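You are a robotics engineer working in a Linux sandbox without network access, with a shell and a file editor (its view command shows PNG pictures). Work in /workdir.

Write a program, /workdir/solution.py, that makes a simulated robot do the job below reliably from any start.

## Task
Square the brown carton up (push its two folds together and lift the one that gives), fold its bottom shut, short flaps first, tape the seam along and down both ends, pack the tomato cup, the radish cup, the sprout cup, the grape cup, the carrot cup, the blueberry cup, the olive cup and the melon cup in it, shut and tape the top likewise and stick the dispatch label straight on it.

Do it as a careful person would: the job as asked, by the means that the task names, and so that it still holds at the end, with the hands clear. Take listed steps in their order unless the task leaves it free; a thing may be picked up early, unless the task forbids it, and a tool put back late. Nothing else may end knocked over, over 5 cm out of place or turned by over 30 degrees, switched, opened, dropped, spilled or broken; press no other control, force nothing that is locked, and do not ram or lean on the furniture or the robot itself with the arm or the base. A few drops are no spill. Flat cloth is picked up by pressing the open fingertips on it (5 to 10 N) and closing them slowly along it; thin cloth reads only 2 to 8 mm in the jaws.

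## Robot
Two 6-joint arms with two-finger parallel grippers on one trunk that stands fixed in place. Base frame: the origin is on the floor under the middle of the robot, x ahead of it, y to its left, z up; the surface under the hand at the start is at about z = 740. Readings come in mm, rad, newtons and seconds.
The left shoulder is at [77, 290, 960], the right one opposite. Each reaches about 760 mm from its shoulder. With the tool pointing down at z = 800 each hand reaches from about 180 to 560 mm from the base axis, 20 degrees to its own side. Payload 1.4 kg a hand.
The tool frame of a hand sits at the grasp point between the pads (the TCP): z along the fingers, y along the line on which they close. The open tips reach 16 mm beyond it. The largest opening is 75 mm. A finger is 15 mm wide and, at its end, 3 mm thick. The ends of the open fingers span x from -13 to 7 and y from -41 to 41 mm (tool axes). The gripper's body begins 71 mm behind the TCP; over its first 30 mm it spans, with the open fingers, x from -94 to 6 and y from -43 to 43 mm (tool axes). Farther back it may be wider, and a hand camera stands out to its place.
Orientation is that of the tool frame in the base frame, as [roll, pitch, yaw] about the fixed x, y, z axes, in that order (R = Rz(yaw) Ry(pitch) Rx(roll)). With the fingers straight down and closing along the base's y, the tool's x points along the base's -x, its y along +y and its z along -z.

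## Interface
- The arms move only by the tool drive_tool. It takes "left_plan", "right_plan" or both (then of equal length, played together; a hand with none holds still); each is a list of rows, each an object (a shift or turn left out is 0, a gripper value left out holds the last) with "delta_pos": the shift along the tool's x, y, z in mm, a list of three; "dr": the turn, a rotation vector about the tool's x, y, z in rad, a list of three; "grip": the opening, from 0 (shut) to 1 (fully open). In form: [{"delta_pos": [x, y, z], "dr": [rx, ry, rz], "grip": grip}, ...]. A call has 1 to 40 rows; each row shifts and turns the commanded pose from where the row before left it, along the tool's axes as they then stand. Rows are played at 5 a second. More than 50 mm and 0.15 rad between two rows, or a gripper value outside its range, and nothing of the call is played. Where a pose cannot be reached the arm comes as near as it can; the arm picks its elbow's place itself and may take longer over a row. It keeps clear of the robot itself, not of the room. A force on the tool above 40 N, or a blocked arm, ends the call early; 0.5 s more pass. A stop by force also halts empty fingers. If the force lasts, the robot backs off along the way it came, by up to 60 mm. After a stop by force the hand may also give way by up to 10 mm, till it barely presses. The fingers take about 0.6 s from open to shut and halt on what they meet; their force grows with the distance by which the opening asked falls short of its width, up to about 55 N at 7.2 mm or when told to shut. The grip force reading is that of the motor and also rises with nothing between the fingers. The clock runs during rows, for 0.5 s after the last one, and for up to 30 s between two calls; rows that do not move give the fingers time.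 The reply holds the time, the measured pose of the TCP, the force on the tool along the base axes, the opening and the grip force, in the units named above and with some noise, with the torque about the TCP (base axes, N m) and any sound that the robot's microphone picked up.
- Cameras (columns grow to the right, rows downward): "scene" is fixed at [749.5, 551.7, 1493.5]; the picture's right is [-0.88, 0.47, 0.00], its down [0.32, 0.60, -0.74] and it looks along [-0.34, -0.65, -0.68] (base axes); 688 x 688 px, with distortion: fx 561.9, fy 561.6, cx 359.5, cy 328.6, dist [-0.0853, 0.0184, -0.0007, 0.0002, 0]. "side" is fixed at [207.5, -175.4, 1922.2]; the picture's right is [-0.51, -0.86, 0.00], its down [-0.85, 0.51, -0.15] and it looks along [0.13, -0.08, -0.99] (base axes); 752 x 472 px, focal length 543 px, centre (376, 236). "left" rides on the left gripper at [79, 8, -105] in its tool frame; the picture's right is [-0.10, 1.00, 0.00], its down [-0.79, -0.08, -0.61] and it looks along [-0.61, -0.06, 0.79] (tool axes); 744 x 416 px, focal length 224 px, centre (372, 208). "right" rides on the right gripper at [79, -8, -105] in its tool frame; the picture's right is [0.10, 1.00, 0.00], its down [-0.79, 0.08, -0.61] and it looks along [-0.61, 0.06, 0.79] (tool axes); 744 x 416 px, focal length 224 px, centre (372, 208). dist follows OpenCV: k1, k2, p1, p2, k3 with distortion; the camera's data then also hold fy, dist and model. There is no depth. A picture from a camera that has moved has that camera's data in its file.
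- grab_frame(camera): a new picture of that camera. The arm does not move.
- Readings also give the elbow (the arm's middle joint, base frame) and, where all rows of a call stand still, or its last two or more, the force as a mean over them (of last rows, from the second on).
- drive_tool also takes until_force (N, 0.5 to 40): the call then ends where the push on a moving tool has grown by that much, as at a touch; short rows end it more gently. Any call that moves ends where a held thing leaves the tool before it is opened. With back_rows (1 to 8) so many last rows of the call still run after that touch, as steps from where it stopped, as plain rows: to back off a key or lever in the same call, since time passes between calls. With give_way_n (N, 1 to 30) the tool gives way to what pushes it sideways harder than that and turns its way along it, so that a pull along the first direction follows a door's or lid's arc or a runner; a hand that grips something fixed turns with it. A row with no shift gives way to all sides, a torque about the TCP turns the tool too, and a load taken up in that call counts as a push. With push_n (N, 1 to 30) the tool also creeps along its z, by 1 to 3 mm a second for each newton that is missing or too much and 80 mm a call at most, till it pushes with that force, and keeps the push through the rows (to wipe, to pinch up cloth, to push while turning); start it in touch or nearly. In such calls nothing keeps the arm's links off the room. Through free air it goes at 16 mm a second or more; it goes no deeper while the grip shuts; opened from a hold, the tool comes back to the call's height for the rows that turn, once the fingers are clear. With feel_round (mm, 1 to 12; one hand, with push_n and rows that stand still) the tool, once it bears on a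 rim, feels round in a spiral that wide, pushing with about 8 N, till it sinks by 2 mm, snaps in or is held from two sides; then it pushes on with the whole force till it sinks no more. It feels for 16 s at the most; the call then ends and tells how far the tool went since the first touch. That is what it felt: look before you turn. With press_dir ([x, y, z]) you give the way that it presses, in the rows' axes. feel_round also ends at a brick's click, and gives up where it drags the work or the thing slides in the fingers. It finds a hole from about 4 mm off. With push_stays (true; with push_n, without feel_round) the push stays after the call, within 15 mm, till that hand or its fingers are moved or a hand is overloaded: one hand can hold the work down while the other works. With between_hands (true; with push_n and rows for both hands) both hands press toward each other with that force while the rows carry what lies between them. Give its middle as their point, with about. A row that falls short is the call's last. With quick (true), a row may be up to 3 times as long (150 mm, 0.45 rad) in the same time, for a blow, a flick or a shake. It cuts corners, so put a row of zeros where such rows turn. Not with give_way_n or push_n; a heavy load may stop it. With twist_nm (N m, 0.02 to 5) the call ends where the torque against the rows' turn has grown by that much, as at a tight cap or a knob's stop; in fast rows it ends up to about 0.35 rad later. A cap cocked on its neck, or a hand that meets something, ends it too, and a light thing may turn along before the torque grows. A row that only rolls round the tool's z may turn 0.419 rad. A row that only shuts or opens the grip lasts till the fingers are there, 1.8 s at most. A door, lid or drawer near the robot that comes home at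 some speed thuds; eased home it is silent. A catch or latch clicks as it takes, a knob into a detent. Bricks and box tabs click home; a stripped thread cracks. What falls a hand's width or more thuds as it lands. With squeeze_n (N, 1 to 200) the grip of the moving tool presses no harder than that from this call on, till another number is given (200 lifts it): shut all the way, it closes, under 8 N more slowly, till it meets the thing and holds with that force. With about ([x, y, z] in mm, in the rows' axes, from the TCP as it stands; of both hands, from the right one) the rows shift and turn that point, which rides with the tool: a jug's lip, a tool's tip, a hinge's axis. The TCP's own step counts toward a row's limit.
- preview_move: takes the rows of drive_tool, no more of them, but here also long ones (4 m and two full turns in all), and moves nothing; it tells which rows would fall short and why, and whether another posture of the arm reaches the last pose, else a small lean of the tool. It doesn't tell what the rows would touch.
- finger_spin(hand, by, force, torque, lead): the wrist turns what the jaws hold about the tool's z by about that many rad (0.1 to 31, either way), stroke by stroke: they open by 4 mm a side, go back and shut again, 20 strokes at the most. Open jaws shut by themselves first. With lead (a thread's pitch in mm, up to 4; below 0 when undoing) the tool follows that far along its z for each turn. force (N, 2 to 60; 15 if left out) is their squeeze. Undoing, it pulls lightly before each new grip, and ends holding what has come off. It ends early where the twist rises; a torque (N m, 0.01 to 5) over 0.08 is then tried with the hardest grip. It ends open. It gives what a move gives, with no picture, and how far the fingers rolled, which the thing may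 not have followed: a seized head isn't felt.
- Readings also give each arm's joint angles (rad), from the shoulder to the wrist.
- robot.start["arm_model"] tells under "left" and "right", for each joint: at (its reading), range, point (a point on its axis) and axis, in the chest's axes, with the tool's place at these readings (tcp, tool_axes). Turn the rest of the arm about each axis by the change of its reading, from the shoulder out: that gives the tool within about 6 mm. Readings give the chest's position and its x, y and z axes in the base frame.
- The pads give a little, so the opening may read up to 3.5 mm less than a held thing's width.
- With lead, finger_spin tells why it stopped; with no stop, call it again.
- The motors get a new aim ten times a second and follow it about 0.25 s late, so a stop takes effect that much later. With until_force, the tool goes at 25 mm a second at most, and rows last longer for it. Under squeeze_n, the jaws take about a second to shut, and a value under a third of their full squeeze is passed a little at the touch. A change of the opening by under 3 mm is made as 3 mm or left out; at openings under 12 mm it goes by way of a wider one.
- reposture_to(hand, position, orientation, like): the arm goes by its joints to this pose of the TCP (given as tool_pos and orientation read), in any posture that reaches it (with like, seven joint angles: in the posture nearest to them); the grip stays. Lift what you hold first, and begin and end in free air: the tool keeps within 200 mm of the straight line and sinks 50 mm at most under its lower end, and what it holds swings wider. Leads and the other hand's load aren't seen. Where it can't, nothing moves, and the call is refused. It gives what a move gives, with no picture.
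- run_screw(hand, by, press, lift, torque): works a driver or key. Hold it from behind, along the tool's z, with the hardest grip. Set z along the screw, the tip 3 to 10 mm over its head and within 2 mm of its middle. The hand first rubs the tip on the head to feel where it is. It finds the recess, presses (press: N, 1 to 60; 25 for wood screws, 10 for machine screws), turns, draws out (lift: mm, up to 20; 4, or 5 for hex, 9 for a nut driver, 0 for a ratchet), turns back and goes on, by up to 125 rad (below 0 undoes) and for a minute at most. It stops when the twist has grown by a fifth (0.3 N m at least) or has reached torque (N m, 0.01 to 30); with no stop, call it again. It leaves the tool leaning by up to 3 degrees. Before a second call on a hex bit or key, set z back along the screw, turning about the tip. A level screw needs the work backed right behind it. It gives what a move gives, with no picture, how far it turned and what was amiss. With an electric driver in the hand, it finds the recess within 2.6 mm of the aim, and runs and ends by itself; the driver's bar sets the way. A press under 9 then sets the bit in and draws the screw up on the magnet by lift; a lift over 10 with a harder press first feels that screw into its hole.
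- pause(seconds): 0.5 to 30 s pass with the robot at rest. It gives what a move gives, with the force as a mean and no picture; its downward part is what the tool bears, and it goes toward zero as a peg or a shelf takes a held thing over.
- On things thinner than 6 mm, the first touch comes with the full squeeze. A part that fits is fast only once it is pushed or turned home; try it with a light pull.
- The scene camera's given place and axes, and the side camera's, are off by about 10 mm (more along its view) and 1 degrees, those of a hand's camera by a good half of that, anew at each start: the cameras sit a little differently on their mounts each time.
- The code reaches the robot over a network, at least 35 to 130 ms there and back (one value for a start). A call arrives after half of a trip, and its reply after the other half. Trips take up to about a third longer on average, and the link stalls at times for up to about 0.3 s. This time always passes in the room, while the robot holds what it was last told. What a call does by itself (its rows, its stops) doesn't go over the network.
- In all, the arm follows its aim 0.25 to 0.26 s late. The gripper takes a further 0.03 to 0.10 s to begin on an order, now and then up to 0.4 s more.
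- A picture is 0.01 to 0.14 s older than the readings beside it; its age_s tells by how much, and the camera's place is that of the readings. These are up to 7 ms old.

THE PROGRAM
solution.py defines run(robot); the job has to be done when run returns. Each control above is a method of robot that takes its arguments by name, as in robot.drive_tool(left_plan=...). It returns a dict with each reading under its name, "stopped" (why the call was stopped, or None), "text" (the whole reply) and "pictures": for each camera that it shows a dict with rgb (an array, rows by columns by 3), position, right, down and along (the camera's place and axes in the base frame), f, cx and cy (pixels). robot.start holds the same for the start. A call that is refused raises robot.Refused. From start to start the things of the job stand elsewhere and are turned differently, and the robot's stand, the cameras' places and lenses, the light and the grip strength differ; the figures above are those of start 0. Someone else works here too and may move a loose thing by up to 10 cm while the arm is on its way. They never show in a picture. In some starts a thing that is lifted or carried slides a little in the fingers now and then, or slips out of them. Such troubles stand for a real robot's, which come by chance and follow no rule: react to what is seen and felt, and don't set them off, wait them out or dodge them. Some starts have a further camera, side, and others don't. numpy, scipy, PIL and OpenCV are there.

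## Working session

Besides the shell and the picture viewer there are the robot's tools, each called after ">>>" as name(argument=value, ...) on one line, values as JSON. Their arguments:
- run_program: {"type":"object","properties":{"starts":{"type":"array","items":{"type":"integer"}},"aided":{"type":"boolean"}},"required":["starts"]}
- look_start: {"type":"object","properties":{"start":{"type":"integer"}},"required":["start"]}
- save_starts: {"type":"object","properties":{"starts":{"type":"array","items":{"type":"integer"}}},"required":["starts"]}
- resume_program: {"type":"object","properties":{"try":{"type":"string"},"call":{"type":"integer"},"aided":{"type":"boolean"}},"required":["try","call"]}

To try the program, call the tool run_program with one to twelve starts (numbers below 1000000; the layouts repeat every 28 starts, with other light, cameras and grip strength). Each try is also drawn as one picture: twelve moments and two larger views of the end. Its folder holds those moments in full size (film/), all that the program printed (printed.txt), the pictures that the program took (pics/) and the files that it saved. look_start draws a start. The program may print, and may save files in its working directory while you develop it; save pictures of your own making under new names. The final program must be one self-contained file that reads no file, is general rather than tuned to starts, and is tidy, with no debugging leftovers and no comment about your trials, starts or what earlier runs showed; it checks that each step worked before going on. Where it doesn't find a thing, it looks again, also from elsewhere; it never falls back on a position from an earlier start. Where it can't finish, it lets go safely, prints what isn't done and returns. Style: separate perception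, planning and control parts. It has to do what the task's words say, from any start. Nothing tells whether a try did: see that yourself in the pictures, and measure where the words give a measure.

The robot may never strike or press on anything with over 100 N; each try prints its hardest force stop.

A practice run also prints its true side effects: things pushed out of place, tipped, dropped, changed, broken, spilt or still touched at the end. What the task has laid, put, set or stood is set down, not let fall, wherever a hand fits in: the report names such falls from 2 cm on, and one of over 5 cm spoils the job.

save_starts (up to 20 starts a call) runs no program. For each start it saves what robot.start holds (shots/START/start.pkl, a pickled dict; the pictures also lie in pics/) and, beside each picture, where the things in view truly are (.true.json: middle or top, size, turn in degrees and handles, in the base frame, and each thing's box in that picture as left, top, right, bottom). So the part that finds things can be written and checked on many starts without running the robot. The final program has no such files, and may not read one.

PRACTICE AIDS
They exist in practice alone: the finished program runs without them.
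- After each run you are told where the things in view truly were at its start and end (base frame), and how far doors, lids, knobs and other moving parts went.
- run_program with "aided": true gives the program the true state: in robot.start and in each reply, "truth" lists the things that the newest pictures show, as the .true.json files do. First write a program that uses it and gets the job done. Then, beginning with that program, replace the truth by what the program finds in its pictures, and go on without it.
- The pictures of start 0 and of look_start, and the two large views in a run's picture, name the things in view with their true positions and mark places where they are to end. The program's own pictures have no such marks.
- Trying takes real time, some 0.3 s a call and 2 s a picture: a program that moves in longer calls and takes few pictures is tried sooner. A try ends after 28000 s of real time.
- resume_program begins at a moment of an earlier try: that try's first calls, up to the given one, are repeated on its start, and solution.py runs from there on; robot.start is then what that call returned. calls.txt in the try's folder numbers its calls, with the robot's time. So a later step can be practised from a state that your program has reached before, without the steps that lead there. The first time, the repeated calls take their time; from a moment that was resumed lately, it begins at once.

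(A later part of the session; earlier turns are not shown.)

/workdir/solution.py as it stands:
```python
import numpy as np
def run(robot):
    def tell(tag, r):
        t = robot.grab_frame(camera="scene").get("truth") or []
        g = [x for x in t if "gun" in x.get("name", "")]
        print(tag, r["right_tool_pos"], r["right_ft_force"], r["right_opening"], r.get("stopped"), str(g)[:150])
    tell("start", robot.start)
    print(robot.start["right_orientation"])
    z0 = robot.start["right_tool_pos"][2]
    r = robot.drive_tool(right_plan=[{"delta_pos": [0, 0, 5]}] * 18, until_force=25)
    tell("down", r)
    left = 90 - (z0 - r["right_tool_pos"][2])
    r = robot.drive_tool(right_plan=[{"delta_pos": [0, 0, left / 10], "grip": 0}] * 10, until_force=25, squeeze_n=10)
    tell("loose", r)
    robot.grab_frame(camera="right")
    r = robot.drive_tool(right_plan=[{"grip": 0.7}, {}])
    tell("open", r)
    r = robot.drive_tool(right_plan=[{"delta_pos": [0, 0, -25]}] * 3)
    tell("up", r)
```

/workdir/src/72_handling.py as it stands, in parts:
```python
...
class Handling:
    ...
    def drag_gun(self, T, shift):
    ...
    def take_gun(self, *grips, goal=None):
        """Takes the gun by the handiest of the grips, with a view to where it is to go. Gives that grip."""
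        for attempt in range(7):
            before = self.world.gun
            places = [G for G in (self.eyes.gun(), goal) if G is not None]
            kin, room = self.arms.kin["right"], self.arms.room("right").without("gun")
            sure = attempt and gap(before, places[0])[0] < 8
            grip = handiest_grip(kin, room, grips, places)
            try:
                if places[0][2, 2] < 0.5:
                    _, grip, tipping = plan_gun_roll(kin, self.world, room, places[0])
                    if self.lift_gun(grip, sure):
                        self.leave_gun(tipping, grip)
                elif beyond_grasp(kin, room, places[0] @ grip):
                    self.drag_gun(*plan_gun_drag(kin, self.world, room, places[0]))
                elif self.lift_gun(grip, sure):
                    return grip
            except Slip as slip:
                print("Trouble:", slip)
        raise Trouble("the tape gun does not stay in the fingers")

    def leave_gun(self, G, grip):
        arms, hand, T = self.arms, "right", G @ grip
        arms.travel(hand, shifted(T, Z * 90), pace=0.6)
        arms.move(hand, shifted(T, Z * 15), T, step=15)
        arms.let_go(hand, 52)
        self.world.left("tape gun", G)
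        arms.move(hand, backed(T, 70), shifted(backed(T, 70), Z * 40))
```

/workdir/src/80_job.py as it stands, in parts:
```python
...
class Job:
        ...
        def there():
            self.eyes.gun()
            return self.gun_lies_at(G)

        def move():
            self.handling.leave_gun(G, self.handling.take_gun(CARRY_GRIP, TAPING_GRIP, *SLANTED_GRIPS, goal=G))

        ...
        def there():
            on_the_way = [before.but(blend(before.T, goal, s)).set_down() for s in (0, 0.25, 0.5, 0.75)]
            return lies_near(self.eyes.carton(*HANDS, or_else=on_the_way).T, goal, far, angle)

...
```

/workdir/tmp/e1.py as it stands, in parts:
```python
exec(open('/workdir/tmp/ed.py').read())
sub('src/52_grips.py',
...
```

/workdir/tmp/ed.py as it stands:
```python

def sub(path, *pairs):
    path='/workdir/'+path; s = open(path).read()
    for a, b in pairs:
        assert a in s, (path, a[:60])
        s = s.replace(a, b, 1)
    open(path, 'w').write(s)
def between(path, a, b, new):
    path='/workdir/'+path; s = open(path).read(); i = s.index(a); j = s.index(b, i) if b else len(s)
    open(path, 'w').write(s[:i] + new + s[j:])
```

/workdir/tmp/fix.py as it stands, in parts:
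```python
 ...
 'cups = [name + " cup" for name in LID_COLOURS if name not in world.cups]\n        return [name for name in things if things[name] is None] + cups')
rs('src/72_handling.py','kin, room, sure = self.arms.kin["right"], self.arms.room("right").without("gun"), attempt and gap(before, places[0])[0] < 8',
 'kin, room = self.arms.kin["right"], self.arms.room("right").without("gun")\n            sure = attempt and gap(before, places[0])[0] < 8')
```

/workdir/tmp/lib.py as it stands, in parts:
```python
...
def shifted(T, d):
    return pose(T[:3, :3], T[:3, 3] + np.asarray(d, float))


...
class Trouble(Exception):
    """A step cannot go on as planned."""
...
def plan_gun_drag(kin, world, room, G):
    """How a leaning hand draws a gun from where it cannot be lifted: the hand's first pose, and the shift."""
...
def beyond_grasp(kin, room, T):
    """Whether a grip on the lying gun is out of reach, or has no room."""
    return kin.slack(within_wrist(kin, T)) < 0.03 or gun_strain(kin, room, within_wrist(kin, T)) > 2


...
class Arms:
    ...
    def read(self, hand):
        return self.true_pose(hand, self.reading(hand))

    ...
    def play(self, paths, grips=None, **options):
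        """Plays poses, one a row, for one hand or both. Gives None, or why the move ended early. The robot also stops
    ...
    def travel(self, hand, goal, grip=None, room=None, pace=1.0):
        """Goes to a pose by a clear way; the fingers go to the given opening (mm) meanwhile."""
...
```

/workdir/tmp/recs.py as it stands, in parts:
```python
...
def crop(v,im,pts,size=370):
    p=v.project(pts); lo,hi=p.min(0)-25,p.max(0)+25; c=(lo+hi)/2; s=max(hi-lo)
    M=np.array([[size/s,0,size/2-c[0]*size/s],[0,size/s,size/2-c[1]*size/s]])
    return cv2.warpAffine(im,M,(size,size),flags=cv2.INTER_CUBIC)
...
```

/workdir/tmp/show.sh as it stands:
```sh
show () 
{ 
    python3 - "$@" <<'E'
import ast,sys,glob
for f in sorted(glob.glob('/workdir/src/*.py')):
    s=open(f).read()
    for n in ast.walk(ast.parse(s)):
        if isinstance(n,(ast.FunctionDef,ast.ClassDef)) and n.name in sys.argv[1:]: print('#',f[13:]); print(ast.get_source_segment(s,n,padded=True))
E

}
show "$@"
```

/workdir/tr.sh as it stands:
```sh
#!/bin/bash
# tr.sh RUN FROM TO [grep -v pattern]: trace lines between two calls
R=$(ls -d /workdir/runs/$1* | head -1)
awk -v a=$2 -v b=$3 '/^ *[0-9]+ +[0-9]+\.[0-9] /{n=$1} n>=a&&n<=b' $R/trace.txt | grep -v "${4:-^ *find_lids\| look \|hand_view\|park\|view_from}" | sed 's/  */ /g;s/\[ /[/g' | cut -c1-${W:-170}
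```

```bash
cd /workdir && python3 - <<'EOF'
exec(open('/workdir/tmp/ed.py').read())
sub('src/72_handling.py', ('''    def leave_gun(self, G, grip):
        arms, hand, T = self.arms, "right", G @ grip
        arms.travel(hand, shifted(T, Z * 90), pace=0.6)
        arms.move(hand, shifted(T, Z * 15), T, step=15)
''', '''    def leave_gun(self, G, grip):
        """A gun that has slid in the fingers meets the table early, and is let go there."""
        arms, hand, T = self.arms, "right", G @ grip
        arms.travel(hand, shifted(T, Z * 90), pace=0.6)
        arms.play({hand: between(arms.aim[hand], [T], 5, 0.1)}, until_force=25)
'''))
EOF
grep -c drag_gun runs/150_start390*/trace.txt; grep -n "take_gun\|Trouble" runs/150_start390/trace.txt | head -5 | cut -c1-150; cat runs/150_start390/printed.txt | head; W=130 ./tr.sh 150_start390 255 300
```

```text
35
[survey 58] 114 252.7 lift_gun:2833     stopped in row 6 (right hand): the held thing left the tool;
Trouble: the tape gun has slipped out of the right hand
[ready_gun 133] [square_up 241] [stand_up 255] Trouble: the tape gun does not stay in the fingers
[seal_bottom 548] 0(-47,4)(-47,5) 16(-46,6)(-45,6) 38(-46,9)(-45,10) 39(-45,9)(-44,11) 41(-45,9)(-44,11) 44(-45,10)(-44,11) 58(-39,3)(-41,9) 88(-38,4)(-43,15) 90(-39,1)(-46,12)
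 fit_carton 0.88 at [406. -81. 874.] yaw -91 pitch 0 roll 0 skew 88 up [2, 1, -1, 4] low [0, 0, 0, 0]
 true at [404. -79. 874.] yaw -91 pitch 0 roll 0 skew 86 up [0, 1, 0, 1] low [1, 0, 0, 0]
 ===== seal_bottom
256 487.7 hook_short_fla:3060 L[387 66 1015] e[-2 1 -2] a0 F[-3 3 1] o55.8 
257 488.7 hook_short_fla:3060 R[236 -231 1234] e[0 1 -1] a0 F[0 0 -4] o55.9 
258 494.1 hook_short_fla:3060 R[418 -228 1015] e[0 -1 -1] a0 F[0 1 1] o55.9 
259 495.7 press_through:3042 L[384 32 1010] e[-2 2 -3] a1 F[-2 2 0] o55.8 R[420 -193 1011] e[1 -2 -2] a0 F[-6 0 -3] o56.1 
260 496.9 press_through:3042 L[382 17 1008] e[-3 7 -5] a2 F[5 3 5] o55.8 R[422 -178 1009] e[2 -7 -3] a2 F[0 -5 2] o56.3 
261 497.8 press_through:3042 L[381 6 1000] e[-3 8 -4] a2 F[-5 8 0] o55.9 R[422 -165 1001] e[1 -7 -2] a2 F[3 -5 4] o56.3 
262 499.0 press_through:3042 L[381 -9 990] e[-1 4 -2] a1 F[-2 6 3] o55.8 R[422 -151 992] e[0 -4 0] a1 F[-6 -3 1] o56.1 
263 500.6 press_through:3042 L[375 -15 975] e[-3 0 3] a1 F[-4 4 5] o43.5 R[415 -144 976] e[4 1 4] a2 F[4 -2 8] o43.9 
264 502.5 press_through:3042 L[375 -14 956] e[-8 -3 6] a3 F[-3 2 6] o28.2 R[412 -144 955] e[9 5 6] a3 F[5 0 8] o28.7 
265 504.5 press_through:3042 L[383 -8 932] e[-10 -5 4] a3 F[-3 -1 5] o14.1 R[413 -149 934] e[12 8 6] a4 F[5 1 5] o13.8 
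266 505.7 press_through:3042 L[395 -7 915] e[1 -6 3] a2 F[-2 1 3] o14.3 R[402 -156 915] e[6 6 4] a3 F[-1 1 4] o13.8 
267 506.9 press_through:3042 L[399 -3 901] e[3 -9 3] a3 F[-2 -1 3] o14.3 R[397 -162 899] e[3 7 2] a3 F[-5 0 1] o13.8 
268 508.0 press_through:3042 L[400 7 886] e[3 -9 0] a3 F[-6 2 1] o14.3 R[398 -168 888] e[3 8 2] a3 F[-5 1 2] o13.8 
269 509.0 press_through:3042 L[400 16 879] e[2 -10 1] a3 F[-3 0 2] o14.3 R[398 -177 880] e[4 8 2] a3 F[0 3 3] o13.8 
271 523.7 crease_short_f:3079 L[393 -7 929] e[-1 2 -5] a0 F[0 0 -3] o14.3 R[406 -152 933] e[2 0 -2] a0 F[0 0 -1] o13.8 
272 525.4 crease_short_f:3080 L[396 63 1019] e[1 1 -5] a1 F[1 -1 -3] o14.3 R[402 -221 1024] e[0 0 -1] a1 F[-5 0 -3] o13.8 
 fit_carton 0.87 at [404. -80. 874.] yaw -88 pitch 0 roll 0 skew 93 up [94, 92, 0, 1] low [0, 0, 0, 0]
 true at [404. -82. 874.] yaw -88 pitch 0 roll 0 skew 92 up [95, 93, -1, -1] low [0, 0, 0, 0]
280 549.0 press_long_fla:3144 L[341 -34 1068] e[0 -1 -3] a0 F[1 0 3] o34.3 
281 550.6 press_long_fla:3147 L[340 -32 1038] e[-1 0 -1] a0 F[1 0 3] o34.3 
282 552.0 press_long_fla:3147 L[352 -30 1036] e[-1 -2 15] a4 F[0 -2 7] o33.8 
283 553.1 press_long_fla:3147 L[369 -30 1033] e[0 -4 25] a6 F[-5 0 6] o33.5 
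284 554.4 press_long_fla:3147 L[393 -28 1025] e[3 -3 27] a6 F[-2 0 7] o33.5 
285 555.8 press_long_fla:3147 L[412 -28 1004] e[5 -3 28] a7 F[0 1 7] o33.7 
286 557.1 press_long_fla:3147 L[425 -27 974] e[6 -4 21] a5 F[-2 3 6] o33.8 
287 558.3 press_long_fla:3147 L[432 -26 946] e[6 -4 15] a4 F[1 0 4] o33.8 
288 559.7 press_long_fla:3147 L[438 -25 937] e[13 -6 33] a8 F[-3 2 12] o33.3 
290 570.2 shut_long_flap:3154 L[415 -31 1071] e[0 0 -4] a1 F[-1 2 -4] o34.3 
291 571.7 press_long_fla:3144 L[533 -18 1048] e[1 1 -2] a0 F[-6 4 -4] o34.3 
292 573.2 press_long_fla:3147 L[527 -16 1017] e[1 0 3] a1 F[3 -1 4] o34.2 
293 574.8 press_long_fla:3147 L[516 -17 1016] e[13 -5 23] a6 F[2 -1 7] o33.7 
294 576.1 press_long_fla:3147 L[500 -18 1014] e[19 -8 33] a9 F[4 -1 7] o33.5 
295 577.3 press_long_fla:3147 L[483 -18 1013] e[19 -7 35] a10 F[3 -1 11] o33.3 
296 578.5 press_long_fla:3147 L[460 -18 984] e[10 -6 23] a6 F[-1 0 8] o33.8 
297 580.0 press_long_fla:3147 L[443 -18 958] e[11 -10 24] a6 F[1 0 9] o33.7 
298 581.6 press_long_fla:3147 L[437 -17 945] e[16 -15 42] a11 F[1 -2 10] o33.3 
299 583.0 press_long_fla:3147 L[436 -18 938] e[22 -20 61] a15 F[-1 5 20] o32.6 
300 583.9 hold_long_flap:3133 L[439 -17 934] e[24 -19 67] a16 F[-2 8 25] o32.3 
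```

```bash
cd /workdir && grep -n "drag_gun\|lift_gun\|leave_gun\|find_gun" runs/150_start390/trace.txt | awk 'NR<=60' | cut -c1-130 | sed -n '1,48p'; bash tmp/show.sh beyond_grasp plan_gun_drag gun_strain handiest_grip
```

```text
116:      find_gun [ 265. -423.  769.] 10 err [-0.2  1.4  0. ] -0.3
121:      find_gun [ 265. -424.  769.] 10 err [ 0.2 -0.1  0. ] -0.2
172:      find_gun [ 265. -422.  769.] 10 err [-0.1  1.8  0. ] -0.1
173:105 241.0 lift_gun:2820    R[ 310 -440  951] e[-2  2  0] a0 F[-1  1  1] o52.0 
174:106 244.4 lift_gun:2820    R[ 278 -417  879] e[-1  2  0] a1 F[-2  0  0] o52.0 
175:107 245.6 lift_gun:2821    R[ 279 -418  814] e[0 2 0] a1 F[ 0 -1  2] o52.0 
176:108 246.3 lift_gun:2822    R[ 279 -418  813] e[-1  3 -1] a1 F[-3  1  1] o52.0 
177:109 247.1 lift_gun:2822    R[ 280 -421  814] e[-1  2 -1] a0 F[-2  2  0] o52.0 
179:      find_gun [ 264. -424.  769.] 9 err [-0.9  0.2  0. ] -0.5
180:111 249.1 lift_gun:2825    R[ 282 -421  771] e[1 2 1] a1 F[0 1 3] o52.0 
181:112 250.4 lift_gun:2826    R[ 281 -421  770] e[0 2 0] a0 F[-3  1 -1] o21.8 
183:114 252.7 lift_gun:2833    R[ 282 -420  855] e[ 2  0 -4] a1 F[ 0  0 -1] o0.0 stopped in row 6 (right hand): the held thing lef
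187:      find_gun [ 259. -436.  769.] 9 err [-0.6  2.4  0. ] -0.4
188:119 260.9 lift_gun:2820    R[ 274 -432  879] e[0 1 0] a0 F[ 3 -2  1] o51.7 
189:120 262.1 lift_gun:2821    R[ 274 -432  816] e[0 1 2] a0 F[0 0 3] o51.7 
190:121 262.9 lift_gun:2822    R[ 274 -434  813] e[0 1 1] a0 F[0 1 2] o51.7 
192:      find_gun [ 259. -437.  769.] 9 err [-0.8  0.9  0. ] -0.4
193:123 264.9 lift_gun:2825    R[ 274 -433  769] e[0 1 1] a0 F[0 1 3] o51.7 
194:124 266.2 lift_gun:2826    R[ 274 -433  768] e[-1  1  1] a0 F[2 0 3] o21.8 
196:126 268.3 lift_gun:2833    R[ 273 -433  857] e[-1  0 -2] a1 F[ 0  1 -6] o21.8 
197:127 269.7 leave_gun:2869   R[ 238 -488  859] e[-2 -2  0] a1 F[ 2 -2 -6] o21.8 
198:128 271.5 leave_gun:2870   R[ 240 -488  769] e[ 0 -1  0] a0 F[-1  0  1] o21.8 
201:131 275.0 leave_gun:2873   R[ 240 -487  877] e[ 0  0 -2] a0 F[ 0  0 -4] o51.9 
204:      find_gun [ 228. -493.  769.] 31 err [0.1 2.8 0. ] 0.3
433:      find_gun [ 218. -442.  769.] 6
434:307 604.6 drag_gun:2838    R[ 216 -445  833] e[ 0  1 -2] a1 F[0 0 2] o51.7 
435:308 606.0 drag_gun:2839    R[ 209 -441  773] e[ 0  2 -2] a1 F[-1  0  3] o51.7 
436:309 609.4 drag_gun:2840    R[ 208 -442  772] e[-1  1 -3] a0 F[0 0 0] o22.8 
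437:310 611.2 drag_gun:2841    R[ 252 -440  772] e[-1 -1 -3] a0 F[-4  1  0] o22.4 
440:313 614.3 drag_gun:2844    R[ 260 -441  831] e[ 0  0 -4] a0 F[ 0 -1 -3] o51.5 
443:      find_gun [ 261. -439.  769.] 6
444:316 625.1 drag_gun:2838    R[ 266 -436  833] e[-1  3 -2] a1 F[ 0 -1  1] o51.5 
445:317 626.4 drag_gun:2839    R[ 262 -436  774] e[ 0  3 -1] a1 F[-1  0  2] o51.5 
446:318 629.4 drag_gun:2840    R[ 262 -438  774] e[ 0  1 -1] a0 F[-1  0  0] o22.3 
447:319 630.4 drag_gun:2841    R[ 269 -431  774] e[-2  1 -1] a0 F[-5  0  2] o21.9 
450:322 633.9 drag_gun:2844    R[ 275 -431  831] e[-1  0 -3] a0 F[-1  0 -3] o52.0 
453:      find_gun [ 266. -431.  769.] 5
454:325 644.6 drag_gun:2838    R[ 287 -427  832] e[-1  2 -2] a1 F[ 3 -3 -1] o52.0 
455:326 646.0 drag_gun:2839    R[ 299 -426  774] e[-1  1 -1] a1 F[-2  0  2] o52.0 
456:327 649.6 drag_gun:2840    R[ 299 -426  774] e[-1  1 -1] a0 F[-1 -1 -1] o21.9 
457:328 650.4 drag_gun:2841    R[ 299 -426  773] e[-3  0 -1] a1 F[-5  0  0] o21.9 
460:331 653.5 drag_gun:2844    R[ 288 -426  832] e[-2  1 -2] a0 F[ 0  2 -2] o52.0 
463:      find_gun [ 267. -429.  769.] 5
464:334 663.2 drag_gun:2838    R[ 288 -427  833] e[-1  0 -1] a0 F[0 0 2] o52.0 
465:335 664.5 drag_gun:2839    R[ 299 -425  773] e[-1  1 -2] a0 F[ 0 -1  2] o52.0 
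466:336 668.0 drag_gun:2840    R[ 299 -424  773] e[-1  2 -2] a0 F[-1  0  0] o21.9 
467:337 668.8 drag_gun:2841    R[ 300 -424  773] e[-2  2 -2] a0 F[-4  1  1] o21.9 
470:340 671.9 drag_gun:2844    R[ 288 -425  831] e[-2  1 -3] a0 F[ 0  0 -4] o52.0 
# 52_grips.py
def gun_strain(kin, room, grip):
    return max(strain(kin, shifted(grip, Z * up), room, hand_balls("right", 52), want=12)[0] for up in (0, 110))
# 52_grips.py
def plan_gun_drag(kin, world, room, G):
    """How a leaning hand draws a gun from where it cannot be lifted: the hand's first pose, and the shift."""
    fingers, things, head = hand_balls("right", 52), room.without("table"), Room({"head": gun_shapes(G)[1:]})

    def hand_at(p):
        return backed(G @ pose(turn(X, p[2]) @ turn(Y, p[3]) @ axes_zy(-Z, Y * p[5]), X * np.clip(p[4], -40, 40)), 6)

    def trouble(p):
        T, shift = hand_at(p), vec(*p[:2], 0)
        there, halfway = shifted(G, shift), shifted(G, shift / 2)
        values = [strain(kin, shifted(backed(T, back), way), room, fingers, want=12)[0]
                  for back in (0, 60) for way in (0 * shift, shift)]
        values += [min(gun_strain(kin, room, there @ grip) for grip in (CARRY_GRIP, TAPING_GRIP)),
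                   1 + world.overhang(apply(there, GUN_BALLS[:, :3])) / 50, 1 - head.clearance(placed(T, fingers)) / 12,
                   1 - min(things.clearance(placed(way, GUN_BALLS)) + more for way, more in ((there, 0), (halfway, 15))) / 30]
        return max(0.3, *values) + 0.3 * np.mean(np.maximum(values, 0)) + (abs(p[2]) + norm(shift) / 8) / 150

    home = bearing(kin.base - G[:3, 3])
    seeds = [(*(heading(home + aside) * 130)[:2], roll, pitch, 20, flip)
             for aside in (-35, 35) for roll in range(-40, 41, 20) for pitch in range(-40, 41, 20) for flip in (1, -1)]
    p = minimise(trouble, seeds, (30, 30, 8, 10, 15, 0), rounds=30, brood=28)[0]
    return hand_at(p), vec(*p[:2], 0)
# 52_grips.py
def beyond_grasp(kin, room, T):
    """Whether a grip on the lying gun is out of reach, or has no room."""
    return kin.slack(within_wrist(kin, T)) < 0.03 or gun_strain(kin, room, within_wrist(kin, T)) > 2
# 52_grips.py
def handiest_grip(kin, room, grips, places):
    """The grip that suits the gun best at all of the places. A slanted one is for a gun that has fallen into a corner."""
    def trouble(grip):
        beyond = any(beyond_grasp(kin, room, G @ grip) for G in places)
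        return max(0.5, *(gun_strain(kin, room, G @ grip) for G in places)) + 3 * beyond + 0.3 * (grip[2, 2] > -0.99)

    return min(grips, key=trouble)
```

```bash
cd /workdir && ls runs/150_start390/pics | grep scene.png | tr '\n' ' '; python3 - <<'EOF'
import glob, json
from PIL import Image
fs = sorted(glob.glob('/workdir/runs/150_start390/pics/*scene.png'))
fs = [f for f in fs if 140 < int(f.split('/')[-1].split('_')[0]) < 380][:12]
m = Image.new('RGB', (4*260, 3*260))
for k, f in enumerate(fs):
    m.paste(Image.open(f).convert('RGB').crop((60, 120, 420, 480)).resize((260, 260)), (k % 4 * 260, k // 4 * 260))
print([f.split('/')[-1][:3] for f in fs])
m.save('/workdir/tmp/m.png')
EOF
```

```text
000_scene.png 004_scene.png 167_scene.png 175_scene.png 191_scene.png 197_scene.png 215_scene.png 221_scene.png 249_scene.png 274_scene.png 289_scene.png 313_scene.png 340_scene.png 414_scene.png 457_scene.png 505_scene.png 526_scene.png 543_scene.png 550_scene.png 590_scene.png 600_scene.png 602_scene.png 604_scene.png 606_scene.png 608_scene.png 610_scene.png 612_scene.png 614_scene.png 616_scene.png ['167', '175', '191', '197', '215', '221', '249', '274', '289', '313', '340']
```

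View /workdir/tmp/m.png

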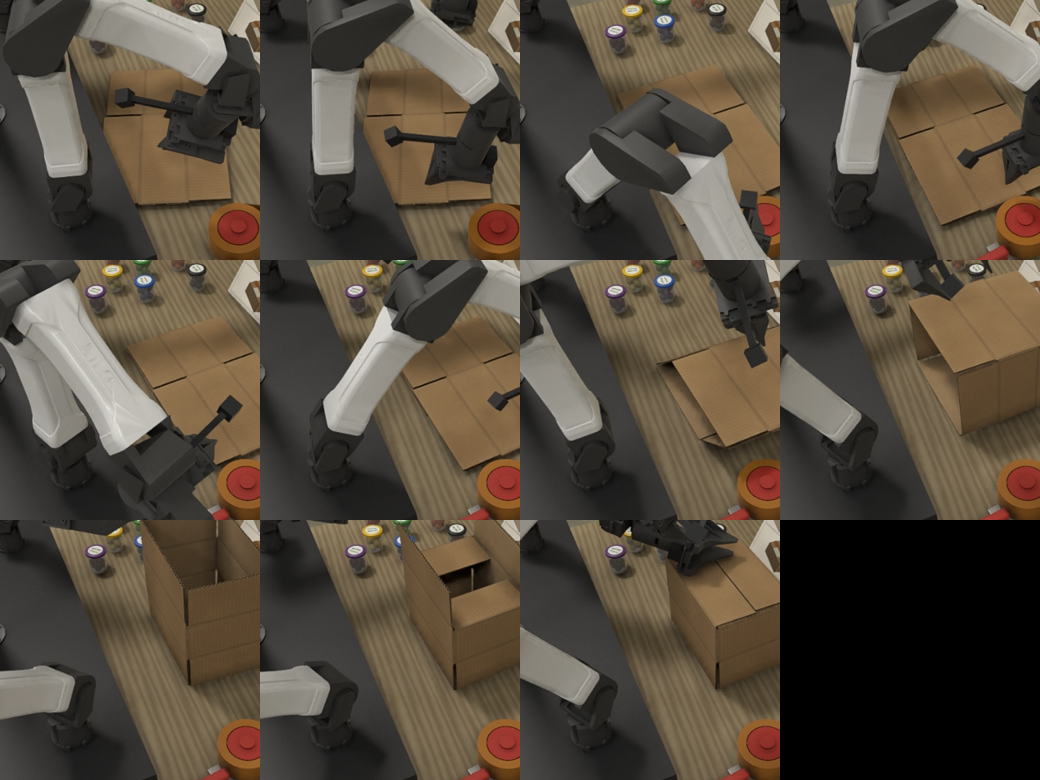

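```bash
cd /workdir && python3 - <<'EOF'
exec(open('/workdir/tmp/ed.py').read())
sub('src/72_handling.py', ('''                elif beyond_grasp(kin, room, places[0] @ grip):
                    self.drag_gun(*plan_gun_drag(kin, self.world, room, places[0]))
''', '''                elif beyond_grasp(kin, room, places[0] @ grip):
                    if goal is None:
                        raise Trouble("the tape gun no longer lies ready")
                    self.drag_gun(*plan_gun_drag(kin, self.world, room, places[0]))
'''))
EOF
bash tmp/show.sh plan_lay_down; grep -n "def lay_down" -A14 src/74_carton_work.py; nproc; ./mk.sh dev/x8.py; time ./dryall.sh 0 5 15 26 2>&1 | tail -12 | cut -c1-200
```

```text
# 54_carton_moves.py
def plan_lay_down(kins, carton, room, goal):
    """The touches by which both hands lift the standing carton beside its middle, so that it swings over between
    their tips, and lay it at the goal. Only tips that lean little have a hold. They also brake the swing, so the
    right hand twists to and fro while the carton hangs."""
    last = carton.but(goal).set_down().T
    tilted = [last @ about([0, HALF_WIDTH + BOARD, -HALF_HEIGHT - FLAP], X, angle) for angle in (45, 30, 15, 0)]
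    path = [carton.T, shifted(carton.T, Z * 35), *[shifted(tilted[0], Z * 22)] * 4, shifted(tilted[1], Z * 10), *tilted[2:]]
    twists = (0, 0, 0, 55, 0, 55, 55, 55, 55)

    def touches(p):
        return [[end_pinch(C, "left", [0, *p[:2]], p[2], p[3]), end_pinch(C, "right", [0, *p[:2]], p[4] + twist, p[5])]
                for C, twist in zip(path, twists)]

    def trouble(p):
        stations, values = touches(p), []
        for k, hand in enumerate(HANDS):
            first, top, twisted, end = (stations[n][k] for n in (0, 2, 3, -1))
            values.append(max(strain(kins[hand], T, room, hand_balls(hand, 0))[0]
                              for T in (first.off(25), first.T, top.T, twisted.T, end.T, end.off(25))))
        beyond = np.maximum(0, np.abs(p - [-52, 0, 45, 16, 45, 16]) - [8, 12, 90, 3, 90, 3]).sum()
        return max(values) + 0.3 * min(values) + beyond / 4 + (p[0] + p[1]) / 150

    seeds = [(-52, 0, left, 18, right, 18) for left in (25, 45, 65) for right in (15, 35)]
    return touches(minimise(trouble, seeds, (4, 6, 10, 1, 10, 1), rounds=16)[0])
124:    def lay_down(self, goal, force):
125-        """Lays the standing carton on its far wall."""
126-        carton = self.world.carton
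127-        self.carry(plan_lay_down(self.arms.kin, carton, self.room_round_carton(), goal), force)
128-        self.world.carton = carton.but(goal).set_down().turned_over()
129-
130-    def steer(self, goal):
131-        """Pushes the standing carton over the table, toward the goal. Where the hands cannot get behind it, they
132-        haul it by its sides."""
133-        kins, carton = self.arms.kin, self.world.carton
134-        stage, spots = next_shove(carton, goal)
135-        stations = plan_steering(kins, carton, self.room_round_carton(), stage, spots)
136-        if within_reach(kins, Room(self.world.groups()), stations[0]):
137-            self.come_to(stations[0])
138-            self.press_through(stations, 1.2, 3)
2
0: 0   t=1487
5: 0   t=1431
15: 1   t=1391
26: 1   t=1400
real	1m59.055s
user	3m50.543s
sys	0m2.053s
```

```bash
cd /workdir && cat dryall.sh; grep -h "??\|FAILED" $(grep -o '[a-z/_]*\$[^ ]*' dryall.sh | head -0) tmp/dry*15*/* tmp/dry*26*/* 2>/dev/null | head -5 | cut -c1-200
```

```text
#!/bin/bash
# dryall.sh layouts...: dry runs, two at a time
cd /workdir; cp solution.py tmp/sol_all.py; export SOL=tmp/sol_all.py OMP_NUM_THREADS=1 OPENBLAS_NUM_THREADS=1
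printf '%s\n' "$@" | xargs -P2 -I{} sh -c 'python3 dev/fake.py start {} > tmp/dry_{}.txt 2>&1'
for n in "$@"; do echo "$n: $(grep -c '!!' tmp/dry/$n/trace.txt) $( (grep -o '?? .*' tmp/dry/$n/trace.txt | cut -d: -f1,2; grep -o 'Trouble: the.*' tmp/dry_$n.txt) | sort | uniq -c | tr -s ' ' | tr '\n' ';' | cut -c1-250) $(grep -o 'FAILED.*' tmp/dry_$n.txt | cut -c1-120) $(tail -1 tmp/dry_$n.txt | grep -o 't=.*\|^[A-Za-z]*Error.*')"; done
```

```bash
cd /workdir && cat src/*.py > solution.py && cp solution.py tmp/final_v5.py && python3 -m py_compile solution.py && awk 'length>130' solution.py | wc -l && grep -c "truth\|DEV" solution.py
```

```text
0
0
```

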